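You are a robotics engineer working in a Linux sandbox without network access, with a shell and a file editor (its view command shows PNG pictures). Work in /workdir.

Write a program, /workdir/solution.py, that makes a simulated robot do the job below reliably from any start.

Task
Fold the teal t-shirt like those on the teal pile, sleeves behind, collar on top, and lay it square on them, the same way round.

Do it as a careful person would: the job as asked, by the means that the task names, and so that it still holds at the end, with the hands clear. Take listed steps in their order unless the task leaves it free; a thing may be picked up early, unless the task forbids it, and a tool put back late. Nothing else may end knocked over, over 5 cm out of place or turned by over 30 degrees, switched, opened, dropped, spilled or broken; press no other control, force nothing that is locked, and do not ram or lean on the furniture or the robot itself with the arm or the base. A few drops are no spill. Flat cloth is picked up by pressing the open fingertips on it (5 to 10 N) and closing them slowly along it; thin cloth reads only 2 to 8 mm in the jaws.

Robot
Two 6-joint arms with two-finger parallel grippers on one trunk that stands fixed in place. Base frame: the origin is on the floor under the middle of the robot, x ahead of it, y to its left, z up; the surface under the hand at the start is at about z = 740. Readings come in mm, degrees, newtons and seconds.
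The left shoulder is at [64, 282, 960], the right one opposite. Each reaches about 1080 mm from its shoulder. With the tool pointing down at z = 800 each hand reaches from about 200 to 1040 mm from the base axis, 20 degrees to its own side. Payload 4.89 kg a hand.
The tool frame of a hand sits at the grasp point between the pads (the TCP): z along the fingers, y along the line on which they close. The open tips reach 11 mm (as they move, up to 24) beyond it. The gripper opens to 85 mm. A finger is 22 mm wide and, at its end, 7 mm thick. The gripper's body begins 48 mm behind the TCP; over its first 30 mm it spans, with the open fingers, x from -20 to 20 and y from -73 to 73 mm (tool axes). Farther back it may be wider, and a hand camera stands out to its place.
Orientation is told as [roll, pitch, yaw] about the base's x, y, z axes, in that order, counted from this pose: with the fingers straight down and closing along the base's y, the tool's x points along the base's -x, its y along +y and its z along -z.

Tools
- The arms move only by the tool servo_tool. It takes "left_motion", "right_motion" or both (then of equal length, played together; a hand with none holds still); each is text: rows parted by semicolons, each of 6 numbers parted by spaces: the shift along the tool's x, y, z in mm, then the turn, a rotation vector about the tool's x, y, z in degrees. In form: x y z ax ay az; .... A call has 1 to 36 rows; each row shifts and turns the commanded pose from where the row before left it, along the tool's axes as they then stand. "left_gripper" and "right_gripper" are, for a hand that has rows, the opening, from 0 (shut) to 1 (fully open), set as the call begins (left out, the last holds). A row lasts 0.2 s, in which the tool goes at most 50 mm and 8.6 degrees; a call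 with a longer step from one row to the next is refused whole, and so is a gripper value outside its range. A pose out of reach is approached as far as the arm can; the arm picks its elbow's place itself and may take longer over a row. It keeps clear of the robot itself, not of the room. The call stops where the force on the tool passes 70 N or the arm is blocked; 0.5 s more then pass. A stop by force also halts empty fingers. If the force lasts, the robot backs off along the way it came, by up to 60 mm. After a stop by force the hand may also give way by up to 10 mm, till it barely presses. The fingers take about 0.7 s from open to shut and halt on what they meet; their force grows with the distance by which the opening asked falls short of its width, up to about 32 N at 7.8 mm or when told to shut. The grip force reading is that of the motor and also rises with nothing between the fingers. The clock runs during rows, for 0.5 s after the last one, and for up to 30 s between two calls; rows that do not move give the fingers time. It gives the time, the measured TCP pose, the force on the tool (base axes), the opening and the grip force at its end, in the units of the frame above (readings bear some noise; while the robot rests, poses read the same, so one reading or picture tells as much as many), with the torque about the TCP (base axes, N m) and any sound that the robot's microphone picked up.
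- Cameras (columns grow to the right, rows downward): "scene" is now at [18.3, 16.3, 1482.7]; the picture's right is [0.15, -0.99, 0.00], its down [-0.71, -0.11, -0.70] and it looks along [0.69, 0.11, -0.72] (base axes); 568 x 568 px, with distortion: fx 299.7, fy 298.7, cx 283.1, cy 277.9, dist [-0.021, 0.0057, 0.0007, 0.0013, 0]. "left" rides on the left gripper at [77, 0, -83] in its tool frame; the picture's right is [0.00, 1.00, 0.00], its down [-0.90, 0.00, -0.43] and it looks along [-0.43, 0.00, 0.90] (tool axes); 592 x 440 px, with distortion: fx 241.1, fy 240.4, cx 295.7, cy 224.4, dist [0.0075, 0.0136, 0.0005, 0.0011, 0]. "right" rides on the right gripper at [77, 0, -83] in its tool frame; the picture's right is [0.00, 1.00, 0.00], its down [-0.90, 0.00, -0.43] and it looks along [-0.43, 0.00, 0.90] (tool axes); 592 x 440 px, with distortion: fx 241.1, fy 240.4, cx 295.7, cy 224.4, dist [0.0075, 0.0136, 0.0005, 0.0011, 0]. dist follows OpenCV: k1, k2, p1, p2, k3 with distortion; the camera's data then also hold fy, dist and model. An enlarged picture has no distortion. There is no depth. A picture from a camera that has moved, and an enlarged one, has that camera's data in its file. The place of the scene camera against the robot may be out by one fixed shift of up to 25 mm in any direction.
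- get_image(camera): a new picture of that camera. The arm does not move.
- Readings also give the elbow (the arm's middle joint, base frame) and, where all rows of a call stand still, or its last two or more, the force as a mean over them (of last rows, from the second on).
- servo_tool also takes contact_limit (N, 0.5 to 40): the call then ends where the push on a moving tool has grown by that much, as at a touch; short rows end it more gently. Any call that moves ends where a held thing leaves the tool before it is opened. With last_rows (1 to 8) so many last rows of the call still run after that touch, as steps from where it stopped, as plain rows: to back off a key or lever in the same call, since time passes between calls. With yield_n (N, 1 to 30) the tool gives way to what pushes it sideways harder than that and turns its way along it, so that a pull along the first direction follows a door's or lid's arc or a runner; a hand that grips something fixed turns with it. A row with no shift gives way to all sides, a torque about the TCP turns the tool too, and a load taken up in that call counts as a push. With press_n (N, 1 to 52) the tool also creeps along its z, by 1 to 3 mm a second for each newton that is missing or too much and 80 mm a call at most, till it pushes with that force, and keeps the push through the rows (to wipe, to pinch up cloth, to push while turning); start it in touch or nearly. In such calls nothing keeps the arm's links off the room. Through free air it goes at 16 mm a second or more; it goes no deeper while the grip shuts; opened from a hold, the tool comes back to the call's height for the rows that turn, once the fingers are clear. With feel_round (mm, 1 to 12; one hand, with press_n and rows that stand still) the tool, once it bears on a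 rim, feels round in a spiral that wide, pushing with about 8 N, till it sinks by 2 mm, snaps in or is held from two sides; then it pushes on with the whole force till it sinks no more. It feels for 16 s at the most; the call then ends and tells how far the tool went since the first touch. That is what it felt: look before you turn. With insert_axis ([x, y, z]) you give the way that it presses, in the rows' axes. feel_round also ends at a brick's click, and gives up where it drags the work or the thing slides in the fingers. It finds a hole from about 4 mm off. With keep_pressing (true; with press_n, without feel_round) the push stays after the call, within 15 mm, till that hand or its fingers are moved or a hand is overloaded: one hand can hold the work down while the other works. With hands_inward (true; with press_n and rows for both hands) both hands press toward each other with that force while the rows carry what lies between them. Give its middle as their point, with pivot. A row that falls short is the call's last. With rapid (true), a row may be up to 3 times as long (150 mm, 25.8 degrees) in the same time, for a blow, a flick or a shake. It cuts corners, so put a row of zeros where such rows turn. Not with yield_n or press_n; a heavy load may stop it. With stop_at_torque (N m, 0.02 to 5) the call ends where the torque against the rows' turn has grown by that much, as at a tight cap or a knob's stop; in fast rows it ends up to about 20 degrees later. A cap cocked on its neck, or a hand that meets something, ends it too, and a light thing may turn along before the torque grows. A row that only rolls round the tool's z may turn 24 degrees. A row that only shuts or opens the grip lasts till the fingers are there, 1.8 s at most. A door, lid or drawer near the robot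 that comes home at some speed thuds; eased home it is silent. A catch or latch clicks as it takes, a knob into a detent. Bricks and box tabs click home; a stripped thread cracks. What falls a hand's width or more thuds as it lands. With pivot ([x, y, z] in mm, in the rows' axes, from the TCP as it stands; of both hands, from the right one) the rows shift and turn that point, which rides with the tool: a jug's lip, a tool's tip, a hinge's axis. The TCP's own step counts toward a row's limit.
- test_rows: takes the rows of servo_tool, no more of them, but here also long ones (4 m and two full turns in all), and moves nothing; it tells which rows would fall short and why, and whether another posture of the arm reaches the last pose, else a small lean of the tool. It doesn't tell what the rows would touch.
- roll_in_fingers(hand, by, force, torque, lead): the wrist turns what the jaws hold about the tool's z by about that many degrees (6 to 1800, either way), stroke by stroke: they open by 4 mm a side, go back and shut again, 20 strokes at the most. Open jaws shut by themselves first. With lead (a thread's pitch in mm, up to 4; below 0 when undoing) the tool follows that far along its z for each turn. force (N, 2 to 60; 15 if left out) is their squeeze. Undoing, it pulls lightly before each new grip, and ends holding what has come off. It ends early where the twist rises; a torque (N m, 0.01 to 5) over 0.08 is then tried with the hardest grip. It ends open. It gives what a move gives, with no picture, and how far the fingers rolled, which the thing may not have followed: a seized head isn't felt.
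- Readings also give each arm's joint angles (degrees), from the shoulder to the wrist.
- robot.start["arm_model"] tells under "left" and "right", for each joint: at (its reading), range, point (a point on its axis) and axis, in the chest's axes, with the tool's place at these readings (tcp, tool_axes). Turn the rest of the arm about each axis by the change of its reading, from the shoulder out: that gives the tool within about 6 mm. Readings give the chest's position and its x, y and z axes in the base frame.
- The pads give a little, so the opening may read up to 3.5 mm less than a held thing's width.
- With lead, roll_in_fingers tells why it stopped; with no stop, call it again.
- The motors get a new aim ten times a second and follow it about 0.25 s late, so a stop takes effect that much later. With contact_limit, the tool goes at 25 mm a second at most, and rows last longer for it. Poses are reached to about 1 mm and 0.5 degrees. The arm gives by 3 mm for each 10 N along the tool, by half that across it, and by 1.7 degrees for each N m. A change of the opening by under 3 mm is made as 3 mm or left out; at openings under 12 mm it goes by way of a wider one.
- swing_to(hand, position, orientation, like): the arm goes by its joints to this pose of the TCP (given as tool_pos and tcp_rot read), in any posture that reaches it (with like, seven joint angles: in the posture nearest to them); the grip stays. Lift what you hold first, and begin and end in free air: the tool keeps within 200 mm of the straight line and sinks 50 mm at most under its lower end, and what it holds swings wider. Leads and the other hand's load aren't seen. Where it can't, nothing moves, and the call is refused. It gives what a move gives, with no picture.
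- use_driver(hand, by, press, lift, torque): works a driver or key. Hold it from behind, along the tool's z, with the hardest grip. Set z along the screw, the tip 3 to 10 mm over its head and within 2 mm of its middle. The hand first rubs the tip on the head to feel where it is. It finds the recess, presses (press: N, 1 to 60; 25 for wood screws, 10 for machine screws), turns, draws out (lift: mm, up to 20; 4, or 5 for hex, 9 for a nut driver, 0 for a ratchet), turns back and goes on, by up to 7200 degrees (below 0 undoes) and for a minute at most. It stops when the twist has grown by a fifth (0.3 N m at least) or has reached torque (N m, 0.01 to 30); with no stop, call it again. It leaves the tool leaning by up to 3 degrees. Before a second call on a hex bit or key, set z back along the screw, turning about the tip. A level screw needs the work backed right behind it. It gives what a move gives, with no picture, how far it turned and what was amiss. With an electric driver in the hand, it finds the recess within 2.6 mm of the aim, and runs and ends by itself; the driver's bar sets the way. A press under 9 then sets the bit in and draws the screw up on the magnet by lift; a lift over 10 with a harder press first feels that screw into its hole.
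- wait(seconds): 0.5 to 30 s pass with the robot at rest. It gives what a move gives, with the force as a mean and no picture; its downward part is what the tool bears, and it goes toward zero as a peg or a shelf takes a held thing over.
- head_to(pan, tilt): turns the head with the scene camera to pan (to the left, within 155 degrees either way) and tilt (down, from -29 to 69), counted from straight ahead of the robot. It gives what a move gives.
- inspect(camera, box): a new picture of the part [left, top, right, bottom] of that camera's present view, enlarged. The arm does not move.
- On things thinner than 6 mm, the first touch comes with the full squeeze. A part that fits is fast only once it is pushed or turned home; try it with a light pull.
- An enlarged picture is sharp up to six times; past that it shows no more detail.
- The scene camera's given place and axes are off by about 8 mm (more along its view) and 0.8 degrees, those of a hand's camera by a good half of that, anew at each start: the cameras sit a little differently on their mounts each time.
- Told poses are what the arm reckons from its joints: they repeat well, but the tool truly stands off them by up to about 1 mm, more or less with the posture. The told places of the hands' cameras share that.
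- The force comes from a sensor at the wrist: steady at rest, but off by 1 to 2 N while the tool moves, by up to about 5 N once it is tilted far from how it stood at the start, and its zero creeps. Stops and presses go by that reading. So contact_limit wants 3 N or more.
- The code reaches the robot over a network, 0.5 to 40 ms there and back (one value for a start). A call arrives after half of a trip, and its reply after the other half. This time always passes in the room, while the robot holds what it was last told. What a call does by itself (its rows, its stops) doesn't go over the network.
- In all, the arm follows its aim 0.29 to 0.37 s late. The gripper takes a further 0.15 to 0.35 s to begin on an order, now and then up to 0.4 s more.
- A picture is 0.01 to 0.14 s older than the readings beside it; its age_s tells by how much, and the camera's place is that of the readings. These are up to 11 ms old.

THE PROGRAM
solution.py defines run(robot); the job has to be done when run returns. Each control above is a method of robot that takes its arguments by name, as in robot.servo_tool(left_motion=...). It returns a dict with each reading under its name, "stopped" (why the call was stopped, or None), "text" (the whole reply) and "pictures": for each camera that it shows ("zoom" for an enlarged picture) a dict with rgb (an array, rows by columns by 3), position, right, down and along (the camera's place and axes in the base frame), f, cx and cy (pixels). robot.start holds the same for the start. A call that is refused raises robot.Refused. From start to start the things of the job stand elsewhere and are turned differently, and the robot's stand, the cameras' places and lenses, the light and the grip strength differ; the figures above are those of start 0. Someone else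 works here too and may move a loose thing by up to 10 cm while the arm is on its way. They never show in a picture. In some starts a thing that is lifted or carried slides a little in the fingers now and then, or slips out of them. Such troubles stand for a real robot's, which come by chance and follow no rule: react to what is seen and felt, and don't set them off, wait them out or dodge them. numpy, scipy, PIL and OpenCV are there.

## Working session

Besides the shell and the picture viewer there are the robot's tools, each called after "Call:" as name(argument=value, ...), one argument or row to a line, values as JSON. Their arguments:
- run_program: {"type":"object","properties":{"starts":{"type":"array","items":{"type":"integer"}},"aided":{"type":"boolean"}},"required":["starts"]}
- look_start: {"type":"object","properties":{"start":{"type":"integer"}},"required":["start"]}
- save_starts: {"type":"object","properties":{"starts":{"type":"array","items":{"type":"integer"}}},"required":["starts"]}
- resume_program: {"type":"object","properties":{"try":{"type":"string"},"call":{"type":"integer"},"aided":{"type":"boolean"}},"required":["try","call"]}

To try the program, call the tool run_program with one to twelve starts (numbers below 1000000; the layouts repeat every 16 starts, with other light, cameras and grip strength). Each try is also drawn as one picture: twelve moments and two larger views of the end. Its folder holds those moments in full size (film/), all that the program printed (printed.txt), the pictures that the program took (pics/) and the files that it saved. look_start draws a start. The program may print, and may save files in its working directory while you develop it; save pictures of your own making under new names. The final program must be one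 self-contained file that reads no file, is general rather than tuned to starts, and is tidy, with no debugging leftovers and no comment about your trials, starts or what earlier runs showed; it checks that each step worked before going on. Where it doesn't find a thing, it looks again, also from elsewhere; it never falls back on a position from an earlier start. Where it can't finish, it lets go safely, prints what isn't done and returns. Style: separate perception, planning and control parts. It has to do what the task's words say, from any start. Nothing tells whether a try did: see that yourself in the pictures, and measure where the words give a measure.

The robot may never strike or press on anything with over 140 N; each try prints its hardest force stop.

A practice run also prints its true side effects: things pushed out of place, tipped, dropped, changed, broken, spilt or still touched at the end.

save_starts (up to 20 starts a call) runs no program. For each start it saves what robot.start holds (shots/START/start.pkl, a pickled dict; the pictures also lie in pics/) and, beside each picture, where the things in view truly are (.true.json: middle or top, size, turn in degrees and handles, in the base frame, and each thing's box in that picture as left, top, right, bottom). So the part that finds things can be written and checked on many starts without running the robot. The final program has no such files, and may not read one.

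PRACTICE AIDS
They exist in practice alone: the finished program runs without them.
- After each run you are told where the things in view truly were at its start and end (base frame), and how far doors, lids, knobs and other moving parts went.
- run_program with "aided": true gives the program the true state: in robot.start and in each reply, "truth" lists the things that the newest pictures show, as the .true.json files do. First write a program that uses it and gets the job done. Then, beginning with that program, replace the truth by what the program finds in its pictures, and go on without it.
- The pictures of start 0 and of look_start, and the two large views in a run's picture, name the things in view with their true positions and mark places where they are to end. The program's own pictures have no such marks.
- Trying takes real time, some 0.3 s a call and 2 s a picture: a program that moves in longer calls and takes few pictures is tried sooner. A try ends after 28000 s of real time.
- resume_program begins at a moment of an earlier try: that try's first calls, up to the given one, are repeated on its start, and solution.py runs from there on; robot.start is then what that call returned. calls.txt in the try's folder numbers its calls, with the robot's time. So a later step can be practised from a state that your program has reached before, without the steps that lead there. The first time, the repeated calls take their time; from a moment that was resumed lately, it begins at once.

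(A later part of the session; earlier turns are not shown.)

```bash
        """Lower the shut fingers gently till they meet something, and tell its height."""
        self.follow([(2.0, {hand: raised(self.pose(hand), -70)})], contact_limit=4)
        if not self.readings["stopped"]:
            raise Trouble("the fingers met nothing")
        return tip_of(self.pose(hand))[2]

    def pinch(self, poses):
        """From above these poses, press the open fingertips on the cloth and shut them."""
        free = {hand: self.force(hand)[2] for hand in poses}
        self.follow([(LAY, {h: raised(pose, 16) for h, pose in poses.items()}), (8.0, poses)])
        for hand in poses:
            if not 4 < self.force(hand)[2] - free[hand] < 13:
                self.follow([STILL], hands=[hand], press_n=7)
        self.follow([STILL], dict.fromkeys(poses, 0.0))
        if any(self.opening(hand) > 12 for hand in poses):
            self.follow([STILL], dict.fromkeys(poses, 0.0))
        if not set(poses) <= set(self.holding()):
            raise Trouble("the fingers caught no cloth")

    def stretch(self):
        """Move the hands apart till the cloth between them is just taut."""
        poses = self.holding()
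        hold, station = hold_of(poses)
        step = np.array([*heading(station[3]), 0, 0, 0, 0])
        room = min(150.0, (800 - hold.span) / 2)
        if room > 5:
            self.follow([(SLOW, {h: pose + SIDE[h] * room * step for h, pose in poses.items()})], contact_limit=3.5)
        if len(self.holding()) < 2:
            raise Trouble("the cloth slipped out of the fingers")

    def let_go(self):
        self.follow([STILL], dict.fromkeys(HANDS, PINCH_OPENING))

'''+t[b:]
t=t.replace('''    def holds(self, hand):
        return 0.8 < self.opening(hand) < 20

''','')
open(p,'w').write(t)
E
cat > src/g_job.py <<'E'
# ----------------------------------------------------------------------------------------
# The job
# ----------------------------------------------------------------------------------------

MOST_STEPS = 30
ROOM_LOW, ROOM_HIGH = (100, -1100), (1350, 1200)


class Job:
    """Look, take the step that the shirt's state calls for, and look again."""

    def __init__(self, robot):
        self.body = Body(robot)
        self.bench = None
        self.pile_home = None
        self.flaps = []
        self.moves = []

    # Getting to know the place

    def survey(self):
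        body = self.body
        body.follow([(FAST, LOOKOUT)], dict.fromkeys(HANDS, 0.0))
        view, patches = self.search(NOMINAL_TABLE_Z, lambda view: blobs(view.cloth(), 30000))
        seed = view.grid[patches[0]].mean(0)
        z = self.calibrate(view, find_table(view, seed))
        self.bench = bench = Bench(body.arms, *find_table(view, seed), z, pile_top=z + 40)
        self.find_pile()
        hand = min(HANDS, key=lambda h: np.linalg.norm(bench.pile.centre - body.arms[h].base))
        pose = body.arms[hand].pose_at([*bench.pile.centre, bench.pile_top + 35], 0, z)
        if pose is not None:
            body.hover({hand: pose}, 100, 0.0)
            body.follow([(LAY, {hand: pose}), STILL])
            bench.pile_top = body.touch(hand)
            self.withdraw()
        self.find_pile()
        body.look_at([*bench.middle(), z])
        view = PlaneView.level(body.picture(), ROOM_LOW, ROOM_HIGH, z)
        bench.low, bench.high = find_table(view, bench.middle())

    def search(self, z, finder):
        """Turn the head over the table till the finder finds something in a view."""
        for pan in (0, -30, 30, -55, 55):
            self.body.look_at([*(self.body.eye[:2] + 740 * heading(pan)), z])
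            view = PlaneView.level(self.body.picture(), ROOM_LOW, ROOM_HIGH, z)
            found = finder(view)
            if found:
                return view, found
        raise Trouble("the shirts aren't to be seen")

    def calibrate(self, view, table):
        """Mend the scene camera's place by watching the fingertips, and feel the table's height."""
        body, sightings, z = self.body, [], None
        for poses in plan_sightings(body.arms, view, table, NOMINAL_TABLE_Z):
            if len(sightings) >= 6 or not poses:
                break
            try:
                body.hover(poses, 180, 0.0)
                body.follow([(CARRY, poses), STILL])
                body.look_at(np.mean([pose[:3] for pose in poses.values()], axis=0))
                wide = body.picture()
                for hand in poses:
                    camera = body.close_up(wide, tip_of(body.pose(hand))[None], 45)
                    found = find_fingertip(camera, body.pose(hand))
                    sightings += [(camera.picture, *found)] if found else []
                if z is None:
                    hand = next(iter(poses))
                    body.follow([(LAY, {hand: tip_pose(tip_of(poses[hand]) - [0, 0, 20], poses[hand][3], (0, 0), 0, 0)}), STILL])
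                    z = body.touch(hand)
            except Trouble:
                pass
            body.follow([(FAST, {h: raised(body.pose(h), max(0.0, 1000 - body.pose(h)[2])) for h in HANDS})])
        body.follow([(FAST, LOOKOUT)])
        body.mending = fit_mending(sightings)
        return NOMINAL_TABLE_Z if z is None else z

    def close_view(self, wide, places, z):
        low, high = places.min(0) - 60, places.max(0) + 60
        box = np.array([low, high, [low[0], high[1]], [high[0], low[1]]])
        camera = self.body.close_up(wide, at_height(hull_of(places), z), 14)
        return PlaneView.level(camera, box.min(0) - 150, box.max(0) + 150, z)

    def find_pile(self):
        bench = self.bench

        def finder(view):
            for mask in blobs(view.cloth(), 40000):
                close = self.close_view(view.camera, view.outline(mask), bench.pile_top)
                pile = find_pile(close, bench.pile_top, bench.z + 2, bench.pile_top)
                if pile:
                    return pile
            return None

        pile = None
        if bench.pile:
            self.body.look_at([*bench.pile.centre, bench.z])
            close = self.close_view(self.body.picture(), bench.pile.corners(50), bench.pile_top)
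            pile = find_pile(close, bench.pile_top, bench.z + 2, bench.pile_top)
        bench.pile = pile or self.search(bench.pile_top, finder)[1]

    def see_shirt(self):
        bench = self.bench

        def finder(view):
            pile = view.inside(box_shadow(view.camera, bench.pile, bench.z, bench.pile_top, view_z, 14))
            return Patch.largest(view, pile | (bench.on_table(view.grid) < -150))

        view_z = bench.z + LAYER
        self.body.look_at([*bench.middle(), bench.z])
        view = PlaneView.level(self.body.picture(), bench.low - 160, bench.high + 60, view_z)
        patch = finder(view) or self.search(view_z, finder)[1]
        if (grown(patch.mask, 10) & ~patch.view.seen).any():
            self.body.look_at([*patch.centre, bench.z])
            patch = finder(PlaneView.level(self.body.picture(), bench.low - 160, bench.high + 60, view_z)) or patch
        return finder(self.close_view(patch.view.camera, patch.outline, view_z)) or patch

    # Moves

    def withdraw(self):
        self.body.withdraw(self.bench.z + 190)

    def take(self, poses):
        self.body.hover(poses, 110, PINCH_OPENING)
        self.body.pinch(poses)

    def lay(self, path):
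        self.body.carry(path)
        self.body.let_go()
        self.withdraw()

    def hang_and_lay(self):
        """Let the held cloth hang out, and lay it down where the next step can get at it."""
        body, bench = self.body, self.bench
        path = plan_showing(bench, *hold_of(body.holding()))
        if path is None:
            raise Trouble("no way to lift the shirt")
        body.carry(path + [STILL] * 2)
        if len(body.holding()) == 2:
            body.stretch()
        hold, station = hold_of(body.holding())
        hold.span = max(hold.span - 16, 0.0)
        corners = np.vstack([at_height(bench.pile.corners(15), z) for z in (bench.z, bench.pile_top)])
        hanging = hanging_patch(body.picture(), station[:3], station[3], corners)
        path = hanging and plan_spreading_lay(bench, hold, station, hanging, bench.pile.width / 2)
        if not path:
            raise Trouble("no way to lay the shirt down")
        self.lay(path)

    def spread(self, patch, fit):
        """One step toward a shirt that lies flat and face up."""
        bench, poses, move = self.bench, None, None
        if fit.share > 0.45 and patch.area > 180000:
            for move, grasps in sorted(spreading_grasps(fit).items(), key=lambda item: self.moves[-4:].count(item[0])):
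                poses = plan_pair(bench, *grasps, bench.z + LAYER, 90)
                if poses:
                    break
        stuck = self.moves[-3:] == ["apex"] * 3 or self.moves[-1:] in ([], ["trouble"]) and patch.area < 150000
        if poses is None and not stuck:
            move = "ends" if self.moves[-1:] == ["one corner"] else "apex"
            poses = plan_two_corners(bench, patch, move == "ends")
        if poses is None:
            move = "one corner"
            poses = plan_one_corner(bench, patch, bench.z + 2 * LAYER, self.moves[-4:].count("trouble"))
        if poses is None:
            raise Trouble("no part of the shirt is within reach")
        self.moves.append(move)
        self.take(poses)
        self.hang_and_lay()

    def fold_first_side(self, fit):
        """Fold one side under, if the shirt lies clear at both ends of its fold line. Tells whether it did."""
        bench, plans = self.bench, []
        half, goal = bench.pile.width / 2, plan_pile_goal(bench)
        for side in (1, -1):
            if max(fit.misfit_near(end, 50) for end in fold_line_ends(side * half)) < 11:
                poses = plan_pair(bench, *fold_grasps(fit, side * half, side * half), bench.z + LAYER, 45)
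                plan = poses and plan_first_fold(bench, poses, fit, side, goal)
                plans += [(*plan, side, poses)] if plan else []
        if not plans:
            return False
        _, path, side, poses = min(plans, key=lambda plan: plan[0])
        self.moves.append("first side")
        self.take(poses)
        self.lay(path)
        self.flaps = [side]
        return True

    def fold_second_side(self, fit):
        bench, side = self.bench, -self.flaps[0]
        half = bench.pile.width / 2
        lines = []
        for xs in (np.arange(-200, -60, 25), np.arange(-560, -420, 25)):
            beyond = np.median(-fit.patch.gap(fit.place([[x, -side * half] for x in xs])))
            wider = np.linalg.norm(fit.place([0, 1]) - fit.place([0, 0]))
            lines.append(side * (-half + (bench.pile.width + 4 - beyond) / wider))
        poses = plan_pair(bench, *fold_grasps(fit, *lines), bench.z + LAYER, 45)
        path = poses and plan_tuck(bench, poses, heading(fit.angle - 90 * side), CUFF[1] - half)
        if not path:
            return False
        self.moves.append("second side")
        self.take(poses)
        self.lay(path)
        self.flaps.append(side)
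        return True

    def slide_pile(self, goal, lean):
        """Push the pile to a place, looking after each push."""
        for _ in range(4):
            plan = np.linalg.norm(goal - self.bench.pile.centre) > 22 and plan_push(self.bench, goal, lean)
            if not plan:
                return
            hand, path = plan
            self.body.hover(path[0][1], 0, FULL_OPENING)
            self.body.follow(path[1:])
            self.bench.pile.centre = self.bench.pile.centre + (path[3][1][hand] - path[1][1][hand])[:2]
            self.withdraw()
            self.find_pile()

    def stack(self, fit):
        bench = self.bench
        self.find_pile()
        if self.pile_home is None:
            self.pile_home = bench.pile.centre.copy()
        self.slide_pile(plan_pile_goal(bench).centre, 0)
        poses = plan_pinches(bench, cross_grasps(fit, bench.pile.length + 6), bench.z + 2 * LAYER, 30, bench.pile.angle + 90)
        path = poses and plan_stacking(bench, poses, heading(fit.angle))
        if not path:
            return False
        self.moves.append("stack")
        self.take(poses)
        self.lay(path)
        self.flaps.append(0)
        return True

    def step(self):
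        """Look at the shirt and do what comes next. Tells whether the job is done."""
        patch = self.see_shirt()
        half = self.bench.pile.width / 2
        if self.flaps:
            fit = ShirtFit(patch, [side * half if side in self.flaps else side * np.inf for side in (-1, 1)])
            fold = self.fold_second_side if len(self.flaps) == 1 else self.stack
            if fit.face_up and fit.share > 0.6 and fold(fit):
                return len(self.flaps) == 3
            self.flaps = []
        fit = ShirtFit(patch)
        if not (fit.face_up and fit.share > 0.55 and self.fold_first_side(fit)):
            self.spread(patch, fit)
        return False

    def recover(self):
        """Put down whatever is still held and clear the view."""
        body, bench = self.body, self.bench
        self.moves.append("trouble")
        held = body.holding()
        if held and max(pose[2] for pose in held.values()) > bench.z + 120:
            hand = min(held, key=lambda h: np.linalg.norm(bench.middle() - body.arms[h].base))
            other = HANDS[1 - HANDS.index(hand)]
            body.follow([STILL], {other: PINCH_OPENING})
            body.follow([(CARRY, {other: raised(body.pose(other), max(0.0, bench.z + 190 - body.pose(other)[2]))}),
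                         (FAST, {other: ASIDE[other]})])
            self.hang_and_lay()
            self.moves.append("one corner")
        else:
            body.let_go()
            self.withdraw()

    def run(self):
        self.survey()
        for _ in range(MOST_STEPS):
            try:
                if self.step():
                    self.slide_pile(self.pile_home, 20)
                    return
            except Trouble:
                self.recover()


def run(robot):
    Job(robot).run()
E
python3 dev/build.py
```

```text
1465 lines
```

```bash
cd /workdir; ls; wc -l src/*.py dev/*.py; cat src/a_head.py src/b_geometry.py
```

```text
dev
pics
runs
shots
solution.py
src
start0
   23 src/a_head.py
  195 src/b_geometry.py
  243 src/c_perception.py
  141 src/d_shirt.py
  437 src/e_planning.py
  147 src/f_control.py
  279 src/g_job.py
    5 dev/build.py
   53 dev/exp_survey.py
   14 dev/geo.py
  113 dev/lib.py
   18 dev/load.py
   38 dev/rec.py
   11 dev/sheet.py
 1717 total
"""Spread a crumpled t-shirt, fold it like those on the pile and lay it on them.

The parts: geometry, perception (pictures to outlines and poses), planning (outlines to
grasps and paths), control (paths to robot calls) and the job that strings them together.
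Lengths are in mm and angles in degrees, in the robot's base frame.
"""
import itertools
from dataclasses import dataclass

import cv2
import numpy as np
from scipy import ndimage, optimize
from scipy.spatial.transform import Rotation

HANDS = ("left", "right")
SIDE = {"left": 1, "right": -1}
NOMINAL_TABLE_Z = 740.0


class Trouble(Exception):
    """A step went wrong in a way that a new look and a new try may mend."""


# ----------------------------------------------------------------------------------------
# Geometry
# ----------------------------------------------------------------------------------------
# A pose is [x, y, z, yaw, lean_x, lean_y]: the fingers point down, are turned by yaw about
# the vertical and then leaned toward (lean_x, lean_y) by that vector's length.

FINGERS_DOWN = np.diag([-1.0, 1.0, -1.0])
FULL_OPENING, PINCH_OPENING = 85.0, 40.0


def heading(angle):
    """The level unit vector at this angle from the x axis."""
    a = np.radians(angle)
    return np.stack([np.cos(a), np.sin(a)], -1)


def bearing(v):
    v = np.asarray(v)
    return np.degrees(np.arctan2(v[..., 1], v[..., 0]))


def wrap(angle, period=360.0):
    return (angle + period / 2) % period - period / 2


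def unit(v):
    return v / max(np.linalg.norm(v), 1e-9)


def turned(points, angle):
    c, s = heading(angle)
    return np.asarray(points, float) @ np.array([[c, s], [-s, c]])


def at_height(points, z):
    points = np.asarray(points, float)
    return np.concatenate([points, np.full(points.shape[:-1] + (1,), float(z))], -1)


def lean_matrix(lean):
    return cv2.Rodrigues(np.radians([lean[1], -lean[0], 0.0]))[0]


def axes_of(pose):
    c, s = heading(pose[3])
    return lean_matrix(pose[4:]) @ np.array([[c, -s, 0], [s, c, 0], [0, 0, 1]]) @ FINGERS_DOWN


def pose_of(position, axes, yaw_near):
    lean = unit(axes[:2, 2]) * np.degrees(np.arccos(np.clip(-axes[2, 2], -1, 1)))
    yaw = bearing(-(lean_matrix(lean).T @ axes)[:2, 0])
    return np.array([*position, yaw_near + wrap(yaw - yaw_near), *lean])


def tip_reach(opening):
    """How far the fingertips stand beyond the TCP; they swing on 57 mm links."""
    sine = opening / 114.3 - 0.1
    return 11 + 57.15 * (np.sqrt(1 - sine ** 2) - 0.765)


def raised(pose, by):
    return pose + [0, 0, by, 0, 0, 0]


def tip_of(pose):
    return pose[:3] + tip_reach(0) * axes_of(pose)[:, 2]


def tip_pose(tip, yaw, lean, floor, opening=PINCH_OPENING):
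    """The pose with the fingertips here, or as much higher as keeps them off the floor when open."""
    axes = axes_of([0, 0, 0, yaw, *lean])
    lowest = tip[2] - 11 * abs(axes[2, 0]) - (opening / 2 + 7) * abs(axes[2, 1])
    position = tip - tip_reach(opening) * axes[:, 2] + [0, 0, max(0.0, floor - lowest)]
    return np.array([*position, yaw, *lean])


def lowest_of_hand(pose):
    """The height of the lowest part of the gripper's body and camera."""
    corners = np.array([[95, 17, -66], [95, -17, -66], [20, 73, -48], [20, -73, -48], [-20, 73, -48], [-20, -73, -48]])
    return pose[2] + (corners @ axes_of(pose)[2]).min()


def gap_to_segment(points, a, b):
    along = b - a
    share = np.clip(((points - a) * along).sum(-1) / (along * along).sum(-1), 0, 1)
    return np.linalg.norm(points - a - share[..., None] * along, axis=-1)


def evenly(polygon, spacing):
    """Points at even steps round a closed polygon."""
    ring = np.vstack([polygon, polygon[:1]])
    run = np.concatenate([[0], np.cumsum(np.linalg.norm(np.diff(ring, axis=0), axis=1))])
    at = np.arange(0, run[-1], spacing)
    return np.stack([np.interp(at, run, ring[:, i]) for i in (0, 1)], -1)


def hull_of(points):
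    return cv2.convexHull(np.asarray(points, np.float32))[:, 0].astype(float)


class Arm:
    """Reach of one arm in its elbow-up posture. The right arm is worked out mirrored."""

    def __init__(self, hand, model, chest):
        self.mirror = np.array([1.0, SIDE[hand], 1.0])
        point = (np.array(model["point"]) + chest) * self.mirror
        axis = np.array(model["axis"]) * self.mirror
        tcp = (np.array(model["tcp"]) + chest) * self.mirror
        out = axis[1] * np.sign(axis[1] @ (point[0] - point[1]))
        forearm_end = point[5] + axis[5] * ((point[6] - point[5]) @ axis[5])
        self.root = np.array([*point[0, :2], point[1, 2]])
        self.base = (self.root * self.mirror)[:2]
        self.upper = np.linalg.norm(np.cross(point[3] - point[1], out))
        self.fore = np.linalg.norm(np.cross(point[4] - point[3], out))
        self.wrist = np.linalg.norm(forearm_end - point[5])
        self.tool = np.linalg.norm(tcp - forearm_end)
        self.inset = (self.root - forearm_end) @ out
        self.limits = np.array(model["range"])[[1, 3, 4, 5, 6]] + [6, -6]

    def azimuth(self, place):
        """The way the arm points when its hand is over this place."""
        d = (np.asarray(place)[:2] - self.base)
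        r = max(np.linalg.norm(d), self.inset + 1)
        return bearing(d) + self.mirror[1] * np.degrees(np.arcsin(self.inset / r))

    def reaches(self, pose, slack=12.0):
        axes = axes_of(pose)
        x, z = axes[:, 0] * self.mirror, axes[:, 2] * self.mirror
        w = pose[:3] * self.mirror - self.tool * z - self.root
        r = np.hypot(w[0], w[1])
        if r < self.inset + 70:
            return False
        pan = np.arctan2(w[1], w[0]) + np.arcsin(self.inset / r)
        ahead = np.array([np.cos(pan), np.sin(pan), 0.0])
        out = np.array([-ahead[1], ahead[0], 0.0])
        link = unit(np.cross(z, out))
        w = w - self.wrist * link
        span = np.hypot(w @ ahead, w[2])
        if not 160 < span < self.upper + self.fore - slack or abs(z @ out) > 0.88:
            return False
        elbow = np.arccos((span ** 2 - self.upper ** 2 - self.fore ** 2) / (2 * self.upper * self.fore))
        lift = np.arctan2(w @ ahead, w[2]) - np.arctan2(self.fore * np.sin(elbow),
                                                       self.upper + self.fore * np.cos(elbow))
        bend = (np.degrees(lift + elbow - np.arctan2(link @ ahead, link[2])) + 166) % 360 - 76
        roll = np.degrees(np.arctan2(np.cross(link, x) @ z, -link @ x))
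        joints = np.array([np.degrees(lift), np.degrees(elbow), bend, 90.0, roll])
        unwound = abs(pose[3] - self.mirror[1] * np.degrees(pan)) < 200
        return unwound and bool(np.all((joints > self.limits[:, 0]) & (joints < self.limits[:, 1])))

    def pose_at(self, tip, yaw, floor):
        """The most upright pose that puts the fingertips here and keeps off the floor, or None."""
        azimuth = self.azimuth(tip)
        yaw = np.clip(yaw, azimuth - 158, azimuth + 158)
        for slack in (45, 12):
            for lean in (*range(0, 101, 10), -15, -30):
                pose = tip_pose(np.asarray(tip, float), yaw, lean * heading(azimuth), floor)
                if self.reaches(pose, slack) and lowest_of_hand(pose) > floor + 8:
                    return pose
        return None

    def margin(self, places, z):
        """Roughly how far inside the fingertips' reach these places lie at height z."""
        r = np.linalg.norm(np.asarray(places) - self.base, axis=-1)
        full = self.upper + self.fore + np.hypot(self.wrist, self.tool + tip_reach(0)) - 35
        rise = z - self.root[2]
        outer = np.sqrt(max(full ** 2 - rise ** 2, 0.0)) + min(rise, 0) * 0.1
        return np.minimum(outer - r, r - 300.0)


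@dataclass
class Rect:
    """A level rectangle; its length lies along its angle."""

    centre: np.ndarray
    angle: float
    length: float
    width: float

    def place(self, local):
        return self.centre + turned(local, self.angle)

    def local(self, points):
        return turned(np.asarray(points) - self.centre, -self.angle)

    def corners(self, grow=0.0):
        """Front left, front right, back right, back left."""
        a, b = self.length / 2 + grow, self.width / 2 + grow
        return self.place([[a, b], [a, -b], [-a, -b], [-a, b]])

    def depth(self, points):
        """How far inside these points are; below zero outside."""
        over = np.abs(self.local(points)) - [self.length / 2, self.width / 2]
        return -np.linalg.norm(np.maximum(over, 0), axis=-1) - np.minimum(over.max(-1), 0)
```

```bash
cd /workdir; cat src/c_perception.py
```

```text
# ----------------------------------------------------------------------------------------
# Perception: cameras, colours, table and pile
# ----------------------------------------------------------------------------------------

CELL = 2.0


class Camera:
    """A picture with its geometry. A mending is [base shift, mount shift, mount turn]."""

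    def __init__(self, picture, mending=None):
        self.picture = picture
        self.rgb = np.ascontiguousarray(picture["rgb"])
        self.axes = np.stack([picture["right"], picture["down"], picture["along"]], 1).astype(float)
        self.position = np.array(picture["position"], float)
        if mending is not None:
            self.position += mending[:3] + self.axes @ mending[3:6]
            self.axes = self.axes @ cv2.Rodrigues(np.radians(mending[6:]))[0]
        self.focal = np.array([picture["f"], picture.get("fy", picture["f"])], float)
        self.middle = np.array([picture["cx"], picture["cy"]], float)
        self.dist = np.array(picture["dist"], float) if picture.get("dist") is not None else np.zeros(5)

    def project(self, points):
        p = (np.asarray(points, float) - self.position) @ self.axes
        depth = np.maximum(p[..., 2], 1e-3)
        x, y = np.clip(p[..., 0] / depth, -2, 2), np.clip(p[..., 1] / depth, -2, 2)
        k1, k2, p1, p2, k3 = self.dist
        r2 = x * x + y * y
        gain = 1 + r2 * (k1 + r2 * (k2 + r2 * k3))
        bent = np.stack([x * gain + 2 * p1 * x * y + p2 * (r2 + 2 * x * x),
                         y * gain + p1 * (r2 + 2 * y * y) + 2 * p2 * x * y], -1)
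        return self.middle + self.focal * bent

    def sample(self, image, points):
        """The image's values at a grid of points in the room, and which of them are in view."""
        uv = self.project(points).astype(np.float32)
        height, width = image.shape[:2]
        seen = (uv[..., 0] > 1) & (uv[..., 0] < width - 2) & (uv[..., 1] > 1) & (uv[..., 1] < height - 2)
        return cv2.remap(image, uv[..., 0], uv[..., 1], cv2.INTER_LINEAR, borderMode=cv2.BORDER_REPLICATE), seen

    def cast(self, points, z):
        """Where the lines of sight through these points meet the level plane at z."""
        d = np.asarray(points, float) - self.position
        return (self.position + d * ((z - self.position[2]) / d[..., 2:]))[..., :2]

    def box_round(self, points, border):
        uv = self.project(points)
        size = np.array(self.rgb.shape[1::-1])
        low, high = np.clip(uv.min(0) - border, 0, size - 24), np.clip(uv.max(0) + border, 24, size)
        return [int(v) for v in (*low, *high)]


def white_of(rgb):
    """The colour of the light, from the bright and nearly grey parts of a picture."""
    c = rgb[::3, ::3].reshape(-1, 3).astype(np.float32)
    grey = c[(np.ptp(c, axis=1) < 0.16 * c.max(1)) & (c.max(1) < 253)]
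    if len(grey) < 50:
        return np.ones(3, np.float32)
    white = np.median(grey[grey[:, 1] >= np.percentile(grey[:, 1], 70)], 0)
    return white / white[1]


def balanced(rgb):
    return cv2.GaussianBlur(rgb.astype(np.float32), (0, 0), 0.8) / white_of(rgb) + 3


def is_teal(colour):
    r, g, b = np.moveaxis(colour, -1, 0)
    return (g - r > 0.115 * (g + r)) & (b - g < 0.5 * (g - r)) & (b > r) & (g > 20)


def is_orange(colour):
    r, g, b = np.moveaxis(colour, -1, 0)
    return (r - b > 0.22 * (r + b)) & (g > b * 1.25) & (r > 45)


def disc(radius):
    n = 2 * int(round(radius / CELL)) + 1
    return cv2.getStructuringElement(cv2.MORPH_ELLIPSE, (n, n))


def opened(mask, radius):
    return cv2.morphologyEx(mask.astype(np.uint8), cv2.MORPH_OPEN, disc(radius)) > 0


def grown(mask, radius):
    return cv2.dilate(mask.astype(np.uint8), disc(radius)) > 0


def blobs(mask, least_area):
    """The connected parts of a mask, largest first."""
    _, label, stats, _ = cv2.connectedComponentsWithStats(mask.astype(np.uint8))
    area = stats[1:, cv2.CC_STAT_AREA] * CELL ** 2
    return [label == i + 1 for i in np.argsort(-area) if area[i] >= least_area]


class PlaneView:
    """A picture resampled on a grid in a plane; masks are indexed [first axis, second axis]."""

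    def __init__(self, camera, low, high, to_room):
        self.camera = camera
        self.low = np.array(low, float)
        spans = [np.arange(a, b, CELL) for a, b in zip(low, high)]
        self.grid = np.stack(np.meshgrid(*spans, indexing="ij"), -1)
        self.colour, self.seen = camera.sample(balanced(camera.rgb), to_room(self.grid))
        self.teal = is_teal(self.colour) & self.seen
        self.orange = is_orange(self.colour) & self.seen

    @classmethod
    def level(cls, camera, low, high, z):
        return cls(camera, low, high, lambda grid: at_height(grid, z))

    def cloth(self):
        """Teal cloth together with the print on it."""
        teal = opened(self.teal, 3)
        both = (teal | (self.orange & grown(teal, 14))).astype(np.uint8)
        both = cv2.morphologyEx(both, cv2.MORPH_CLOSE, disc(4)) > 0
        holes = ndimage.binary_fill_holes(both) & ~both
        return both | (holes & ~grown(opened(holes, 22), 22))

    def inside(self, polygon):
        mask = np.zeros(self.seen.shape, np.uint8)
        cells = np.round((np.asarray(polygon) - self.low) / CELL * 8).astype(np.int32)
        return cv2.fillPoly(mask, [cells[:, ::-1].copy()], 1, shift=3) > 0

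    def outline(self, mask):
        found, _ = cv2.findContours(mask.astype(np.uint8), cv2.RETR_EXTERNAL, cv2.CHAIN_APPROX_NONE)
        return self.low + CELL * max(found, key=len)[:, 0, ::-1]

    def value_at(self, image, points):
        cells = np.moveaxis((np.asarray(points) - self.low) / CELL, -1, 0)
        return ndimage.map_coordinates(image, cells, order=1, mode="nearest")

    def chest_print(self, mask):
        """The points of the orange and of the white part of the print on this cloth."""
        inner = ~grown(~mask, 8)
        orange = self.orange & mask
        if orange.sum() < 40:
            return np.zeros((0, 2)), np.zeros((0, 2))
        r, g, b = np.moveaxis(self.colour, -1, 0)
        cloth_red = np.median(r[mask & self.teal])
        white = inner & ~self.teal & (r > 1.7 * cloth_red) & (b > 0.93 * r) & (b > 0.95 * g) & ~grown(orange, 6)
        return self.grid[orange], self.grid[white & grown(orange, 70)]


def find_table(view, seed):
    """The table top's bounds (low, high), searched outward from a point on it."""
    shade = cv2.GaussianBlur(np.log(view.colour[..., 1]), (0, 0), 1.5)
    usable = ~grown(~view.seen, 8) & ~grown(view.cloth(), 25)
    seed = np.round((seed - view.low) / CELL).astype(int)
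    bounds = [[max(s - 110, 0), s + 110] for s in seed]
    for axis in (0, 1, 0):
        step = np.abs(np.roll(shade, 4, axis) - np.roll(shade, -4, axis)) > 0.09
        low, high = bounds[1 - axis]
        band = slice(low + 15, high - 15)
        edge, valid = [m[:, band] if axis == 0 else m[band].T for m in (step & usable, usable)]
        stop = (edge.sum(1) > 0.7 * valid.sum(1)) & (valid.sum(1) > 25)
        sight = (view.seen[:, band] if axis == 0 else view.seen[band].T).mean(1)
        stop |= sight < 0.15
        stop[[0, -1]] = True
        lines = np.flatnonzero(stop)
        bounds[axis] = [lines[lines < seed[axis]].max() - 3, lines[lines > seed[axis]].min() + 3]
    low, high = view.low + CELL * np.array(bounds).T
    return low, high


def box_shadow(camera, rect, bottom, top, z, grow=0.0):
    """The outline that a box hides on the level plane at z."""
    corners = rect.corners(grow)
    cast = camera.cast(np.vstack([at_height(corners, bottom), at_height(corners, top)]), z)
    return hull_of(cast)


def fit_box(view, mask, z, bottom, top):
    """The rectangle of a box between two heights whose shadow at z is this mask, and the misfit."""
    outline = view.outline(mask)[::3]
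    (cx, cy), (a, b), angle = cv2.minAreaRect(outline.astype(np.float32))
    guess = [cx, cy, angle, a, b] if a > b else [cx, cy, angle + 90, b, a]

    def gaps(p):
        hull = box_shadow(view.camera, Rect(p[:2], *p[2:]), bottom, top, z)
        along = np.roll(hull, -1, 0) - hull
        normal = along[:, ::-1] * [1, -1] / np.linalg.norm(along, axis=1, keepdims=True)
        gap = (outline @ normal.T - (hull * normal).sum(1)).max(1)
        return np.where(gap > 0, 2 * gap, gap)

    fit = optimize.least_squares(gaps, guess, loss="soft_l1", f_scale=3.0, diff_step=None,
                                 jac=lambda p: np.stack([(gaps(p + d) - gaps(p - d)) / 0.4
                                                         for d in 0.2 * np.eye(5)], 1), max_nfev=25)
    return Rect(fit.x[:2], *fit.x[2:]), float(np.mean(np.abs(fit.fun)))


def find_pile(view, z, bottom, top):
    """The pile's rectangle, its angle pointing to the collar; None if no neat pile is in view."""
    best = None
    for mask in blobs(view.cloth(), 40000):
        orange, white = view.chest_print(mask)
        if len(orange) < 150 or len(white) < 40 or (grown(mask, 6) & ~view.seen).any():
            continue
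        rect, misfit = fit_box(view, mask, z, bottom, top)
        if heading(rect.angle) @ (orange.mean(0) - white.mean(0)) < 0:
            rect.angle += 180
        rect.angle = wrap(rect.angle)
        # The collar's points stand out beyond the shoulders, to which the box was fitted.
        points = view.camera.cast(at_height(view.outline(mask), z), top - 14)
        beyond = np.clip(rect.local(points)[:, 0].max() - rect.length / 2, 0, 40)
        rect = Rect(rect.place([beyond / 2, 0]), rect.angle, rect.length + beyond, rect.width)
        if misfit < 7 and (best is None or misfit < best[0]):
            best = misfit, rect


def find_fingertip(camera, pose):
    """The end of the nearer shut finger as (point in the room, pixel where it shows), or None."""
    across, closing, along = axes_of(pose).T
    point = tip_of(pose)
    point += 7 * closing * np.sign(closing @ (camera.position - point))
    span = np.arange(-75, 75, 0.5)
    grid = point + span[:, None, None] * along + span[None, :, None] * across
    light, _ = camera.sample(balanced(camera.rgb)[..., 1], grid)
    light = np.maximum(light / np.percentile(light, 70), 0.36)
    sideways = ndimage.gaussian_filter(light, (6, 2), order=(0, 1))
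    endways = ndimage.gaussian_filter(light, (2, 7), order=(1, 0))
    edges = np.stack([-np.roll(sideways, (16, 22), (0, 1)), np.roll(sideways, (16, -22), (0, 1)), endways])
    score = (edges.min(0) + 0.2 * edges.sum(0))[30:-30, 30:-30]
    cell = np.add(np.unravel_index(np.argmax(score), score.shape), 30)
    return (point, camera.project(grid[tuple(cell)])) if edges[:, cell[0], cell[1]].min() > 0.012 else None


def fit_mending(sightings):
    """The scene camera's mending from (picture, point in the room, pixel) triples."""
    spread = np.array([14.0] * 3 + [7.0] * 3 + [0.7] * 3)

    def misses(mending):
        out = [mending / spread]
        for picture, point, pixel in sightings:
            camera = Camera(picture, mending)
            out.append((camera.project(point) - pixel) * np.linalg.norm(point - camera.position) / camera.focal)
        return np.concatenate(out)

    return optimize.least_squares(misses, np.zeros(9), loss="soft_l1", f_scale=2.0).x
```

```bash
cd /workdir; cat src/d_shirt.py
```

```text
# ----------------------------------------------------------------------------------------
# Perception: the shirt
# ----------------------------------------------------------------------------------------
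# The shirt's own frame: x runs from the hem to the collar, whose two points lie at x = 0.

SHOULDER = np.array([-62.0, 230.0])
CUFF = np.array([-135.0, 350.0])
HEM_CORNER = np.array([-620.0, 228.0])
LOGO = np.array([-174.0, 0.0])
HALF_SHIRT = np.array([[-15, 0], [-12, 50], [0, 80], SHOULDER, CUFF, [-265, 290], [-240, 232], HEM_CORNER])
SHIRT_MIDDLE = np.array([-290.0, 0.0])


def shirt_outline(limits=(-np.inf, np.inf)):
    """Points round the flat shirt when what lies beyond these limits of y is folded under."""
    outline = evenly(np.vstack([HALF_SHIRT, HALF_SHIRT[:0:-1] * [1, -1]]), 4)
    outline[:, 1] = np.clip(outline[:, 1], *limits)
    return evenly(outline, 14)


def top_edge_at(y):
    return np.interp(abs(y), HALF_SHIRT[:5, 1], HALF_SHIRT[:5, 0])


class Patch:
    """The cloth as it shows in a plane."""

    def __init__(self, view, mask):
        self.view, self.mask = view, mask
        self.area = mask.sum() * CELL ** 2
        self.centre = view.grid[mask].mean(0)
        self.outline = view.outline(mask)
        inner, outer = (cv2.distanceTransform(m.astype(np.uint8), cv2.DIST_L2, 3) for m in (mask, ~mask))
        self.distance = (outer - inner) * CELL / 0.955
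        self.orange, self.white = view.chest_print(mask)

    @classmethod
    def largest(cls, view, hidden):
        found = blobs(opened(view.cloth() & ~hidden, 5), 4000)
        return cls(view, ndimage.binary_fill_holes(found[0])) if found else None

    def gap(self, points):
        """How far outside the cloth these points lie; below zero inside."""
        return self.view.value_at(self.distance, points)

    def edge_from(self, point, direction):
        """The first place on the cloth's edge on the way from a point inside it."""
        way = point + np.arange(0, 400.0)[:, None] * direction
        return way[np.argmax(self.gap(way) > 0)]

    def inward(self, point):
        near = self.mask & (np.linalg.norm(self.view.grid - point, axis=-1) < 50)
        return unit(self.view.grid[near].mean(0) - point)

    def corners(self):
        """The points where the outline stands out most, the sharpest first."""
        filled = cv2.GaussianBlur(self.mask.astype(np.float32), (0, 0), 22 / CELL)
        bluntness = self.view.value_at(filled, self.outline)
        chosen = []
        for i in np.argsort(bluntness):
            if bluntness[i] < 0.47 and all(np.linalg.norm(self.outline[i] - c) > 60 for c in chosen):
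                chosen.append(self.outline[i])
        return np.array(chosen)


class ShirtFit:
    """The flat shirt's outline laid over a patch, with a little stretch and shear allowed."""

    def __init__(self, patch, limits=(-np.inf, np.inf)):
        self.patch = patch
        self.points = shirt_outline(limits)
        self.weights = np.where(np.abs(self.points[:, 1]) > SHOULDER[1] + 4, 0.4, 1.0)
        self.body = np.array([[x, y] for x in np.arange(-580, -60, 65) for y in np.linspace(-180, 180, 5)])
        self.body[:, 1] = np.clip(self.body[:, 1], limits[0] + 30, limits[1] - 30)
        self.logo = patch.orange.mean(0) if len(patch.orange) > 200 else None
        self.params = max((self.refined(guess) for guess in self.guesses()), key=self.merit)
        self.angle = self.params[2]
        self.gaps = patch.gap(self.place(self.points))
        self.share = np.average(np.abs(self.gaps) < 12, weights=self.weights)
        self.face_up = self.logo is not None and np.linalg.norm(self.place(LOGO) - self.logo) < 30

    def place(self, local, params=None):
        x, y, angle, longer, wider, shear = self.params if params is None else params
        strained = (np.asarray(local, float) - SHIRT_MIDDLE) @ np.array([[1 + longer, shear], [shear, 1 + wider]])
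        return turned(strained, angle) + [x, y]

    def guesses(self):
        steps = np.arange(-120, 121, 12.0)
        centres = self.patch.centre + np.stack(np.meshgrid(steps, steps), -1).reshape(-1, 2)
        local = np.vstack([self.points[::3], self.body[::2]]) - SHIRT_MIDDLE
        count, found = len(self.points[::3]), []
        for angle in range(0, 360, 5):
            cells = ((centres[:, None] + turned(local, angle) - self.patch.view.low) / CELL).astype(int)
            gap = self.patch.distance[tuple(np.moveaxis(np.clip(cells, 0, np.subtract(self.patch.mask.shape, 1)), -1, 0))]
            score = np.average(np.exp(-(gap[:, :count] / 18) ** 2), axis=1, weights=self.weights[::3])
            score += 0.5 * (gap[:, count:] < 0).mean(1)
            if self.logo is not None:
                miss = np.linalg.norm(centres + turned(LOGO - SHIRT_MIDDLE, angle) - self.logo, axis=1)
                score += 0.15 * (miss < 35)
            found.append((score.max(), *centres[score.argmax()], angle))
        guesses = []
        for _, x, y, angle in sorted(found, reverse=True):
            if len(guesses) < 3 and all(abs(wrap(angle - g[2])) > 25 for g in guesses):
                guesses.append([x, y, angle, 0, 0, 0])
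        return guesses

    def refined(self, guess):
        def misses(params):
            edge = self.patch.gap(self.place(self.points, params)) * self.weights
            logo = self.place(LOGO, params) - self.logo if self.logo is not None else np.zeros(2)
            return np.concatenate([edge, np.tile(logo, 4), np.tile(params[3:] * 120, 5)])

        return optimize.least_squares(misses, guess, loss="cauchy", f_scale=7.0, max_nfev=20,
                                      x_scale=[1, 1, 0.2, 0.004, 0.004, 0.004]).x

    def merit(self, params):
        edge = np.exp(-(self.patch.gap(self.place(self.points, params)) / 12) ** 2)
        filled = self.patch.gap(self.place(self.body, params)) < 0
        logo = self.logo is not None and np.linalg.norm(self.place(LOGO, params) - self.logo) < 30
        return np.average(edge, weights=self.weights) + 0.5 * filled.mean() + 0.15 * logo

    def misfit_near(self, local, radius=45):
        """How far the cloth's edge strays from the shirt's outline round a point of it."""
        return np.abs(self.gaps[np.linalg.norm(self.points - local, axis=1) < radius]).max()

    def inside_edge(self, local, outward, inset):
        """The place that lies this far inside the cloth's edge, near a point of the shirt's outline."""
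        start = self.place(local - 40 * np.asarray(outward))
        direction = unit(self.place(local) - start)
        return self.patch.edge_from(start, direction) - inset * direction


def hanging_patch(camera, centre, angle, pile_corners):
    """The cloth in the upright plane through the fingertips, as [drop, way along the hands' line]."""
    along, down = np.append(heading(angle), 0), np.array([0, 0, -1.0])
    view = PlaneView(camera, (-40, -520), (860, 520), lambda g: centre + g[..., :1] * down + g[..., 1:] * along)
    normal, rays = np.cross(along, down), pile_corners - camera.position
    hits = camera.position + rays * ((centre - camera.position) @ normal / (rays @ normal))[:, None] - centre
    return Patch.largest(view, view.inside(hull_of(np.stack([hits @ down, hits @ along], -1))))
```

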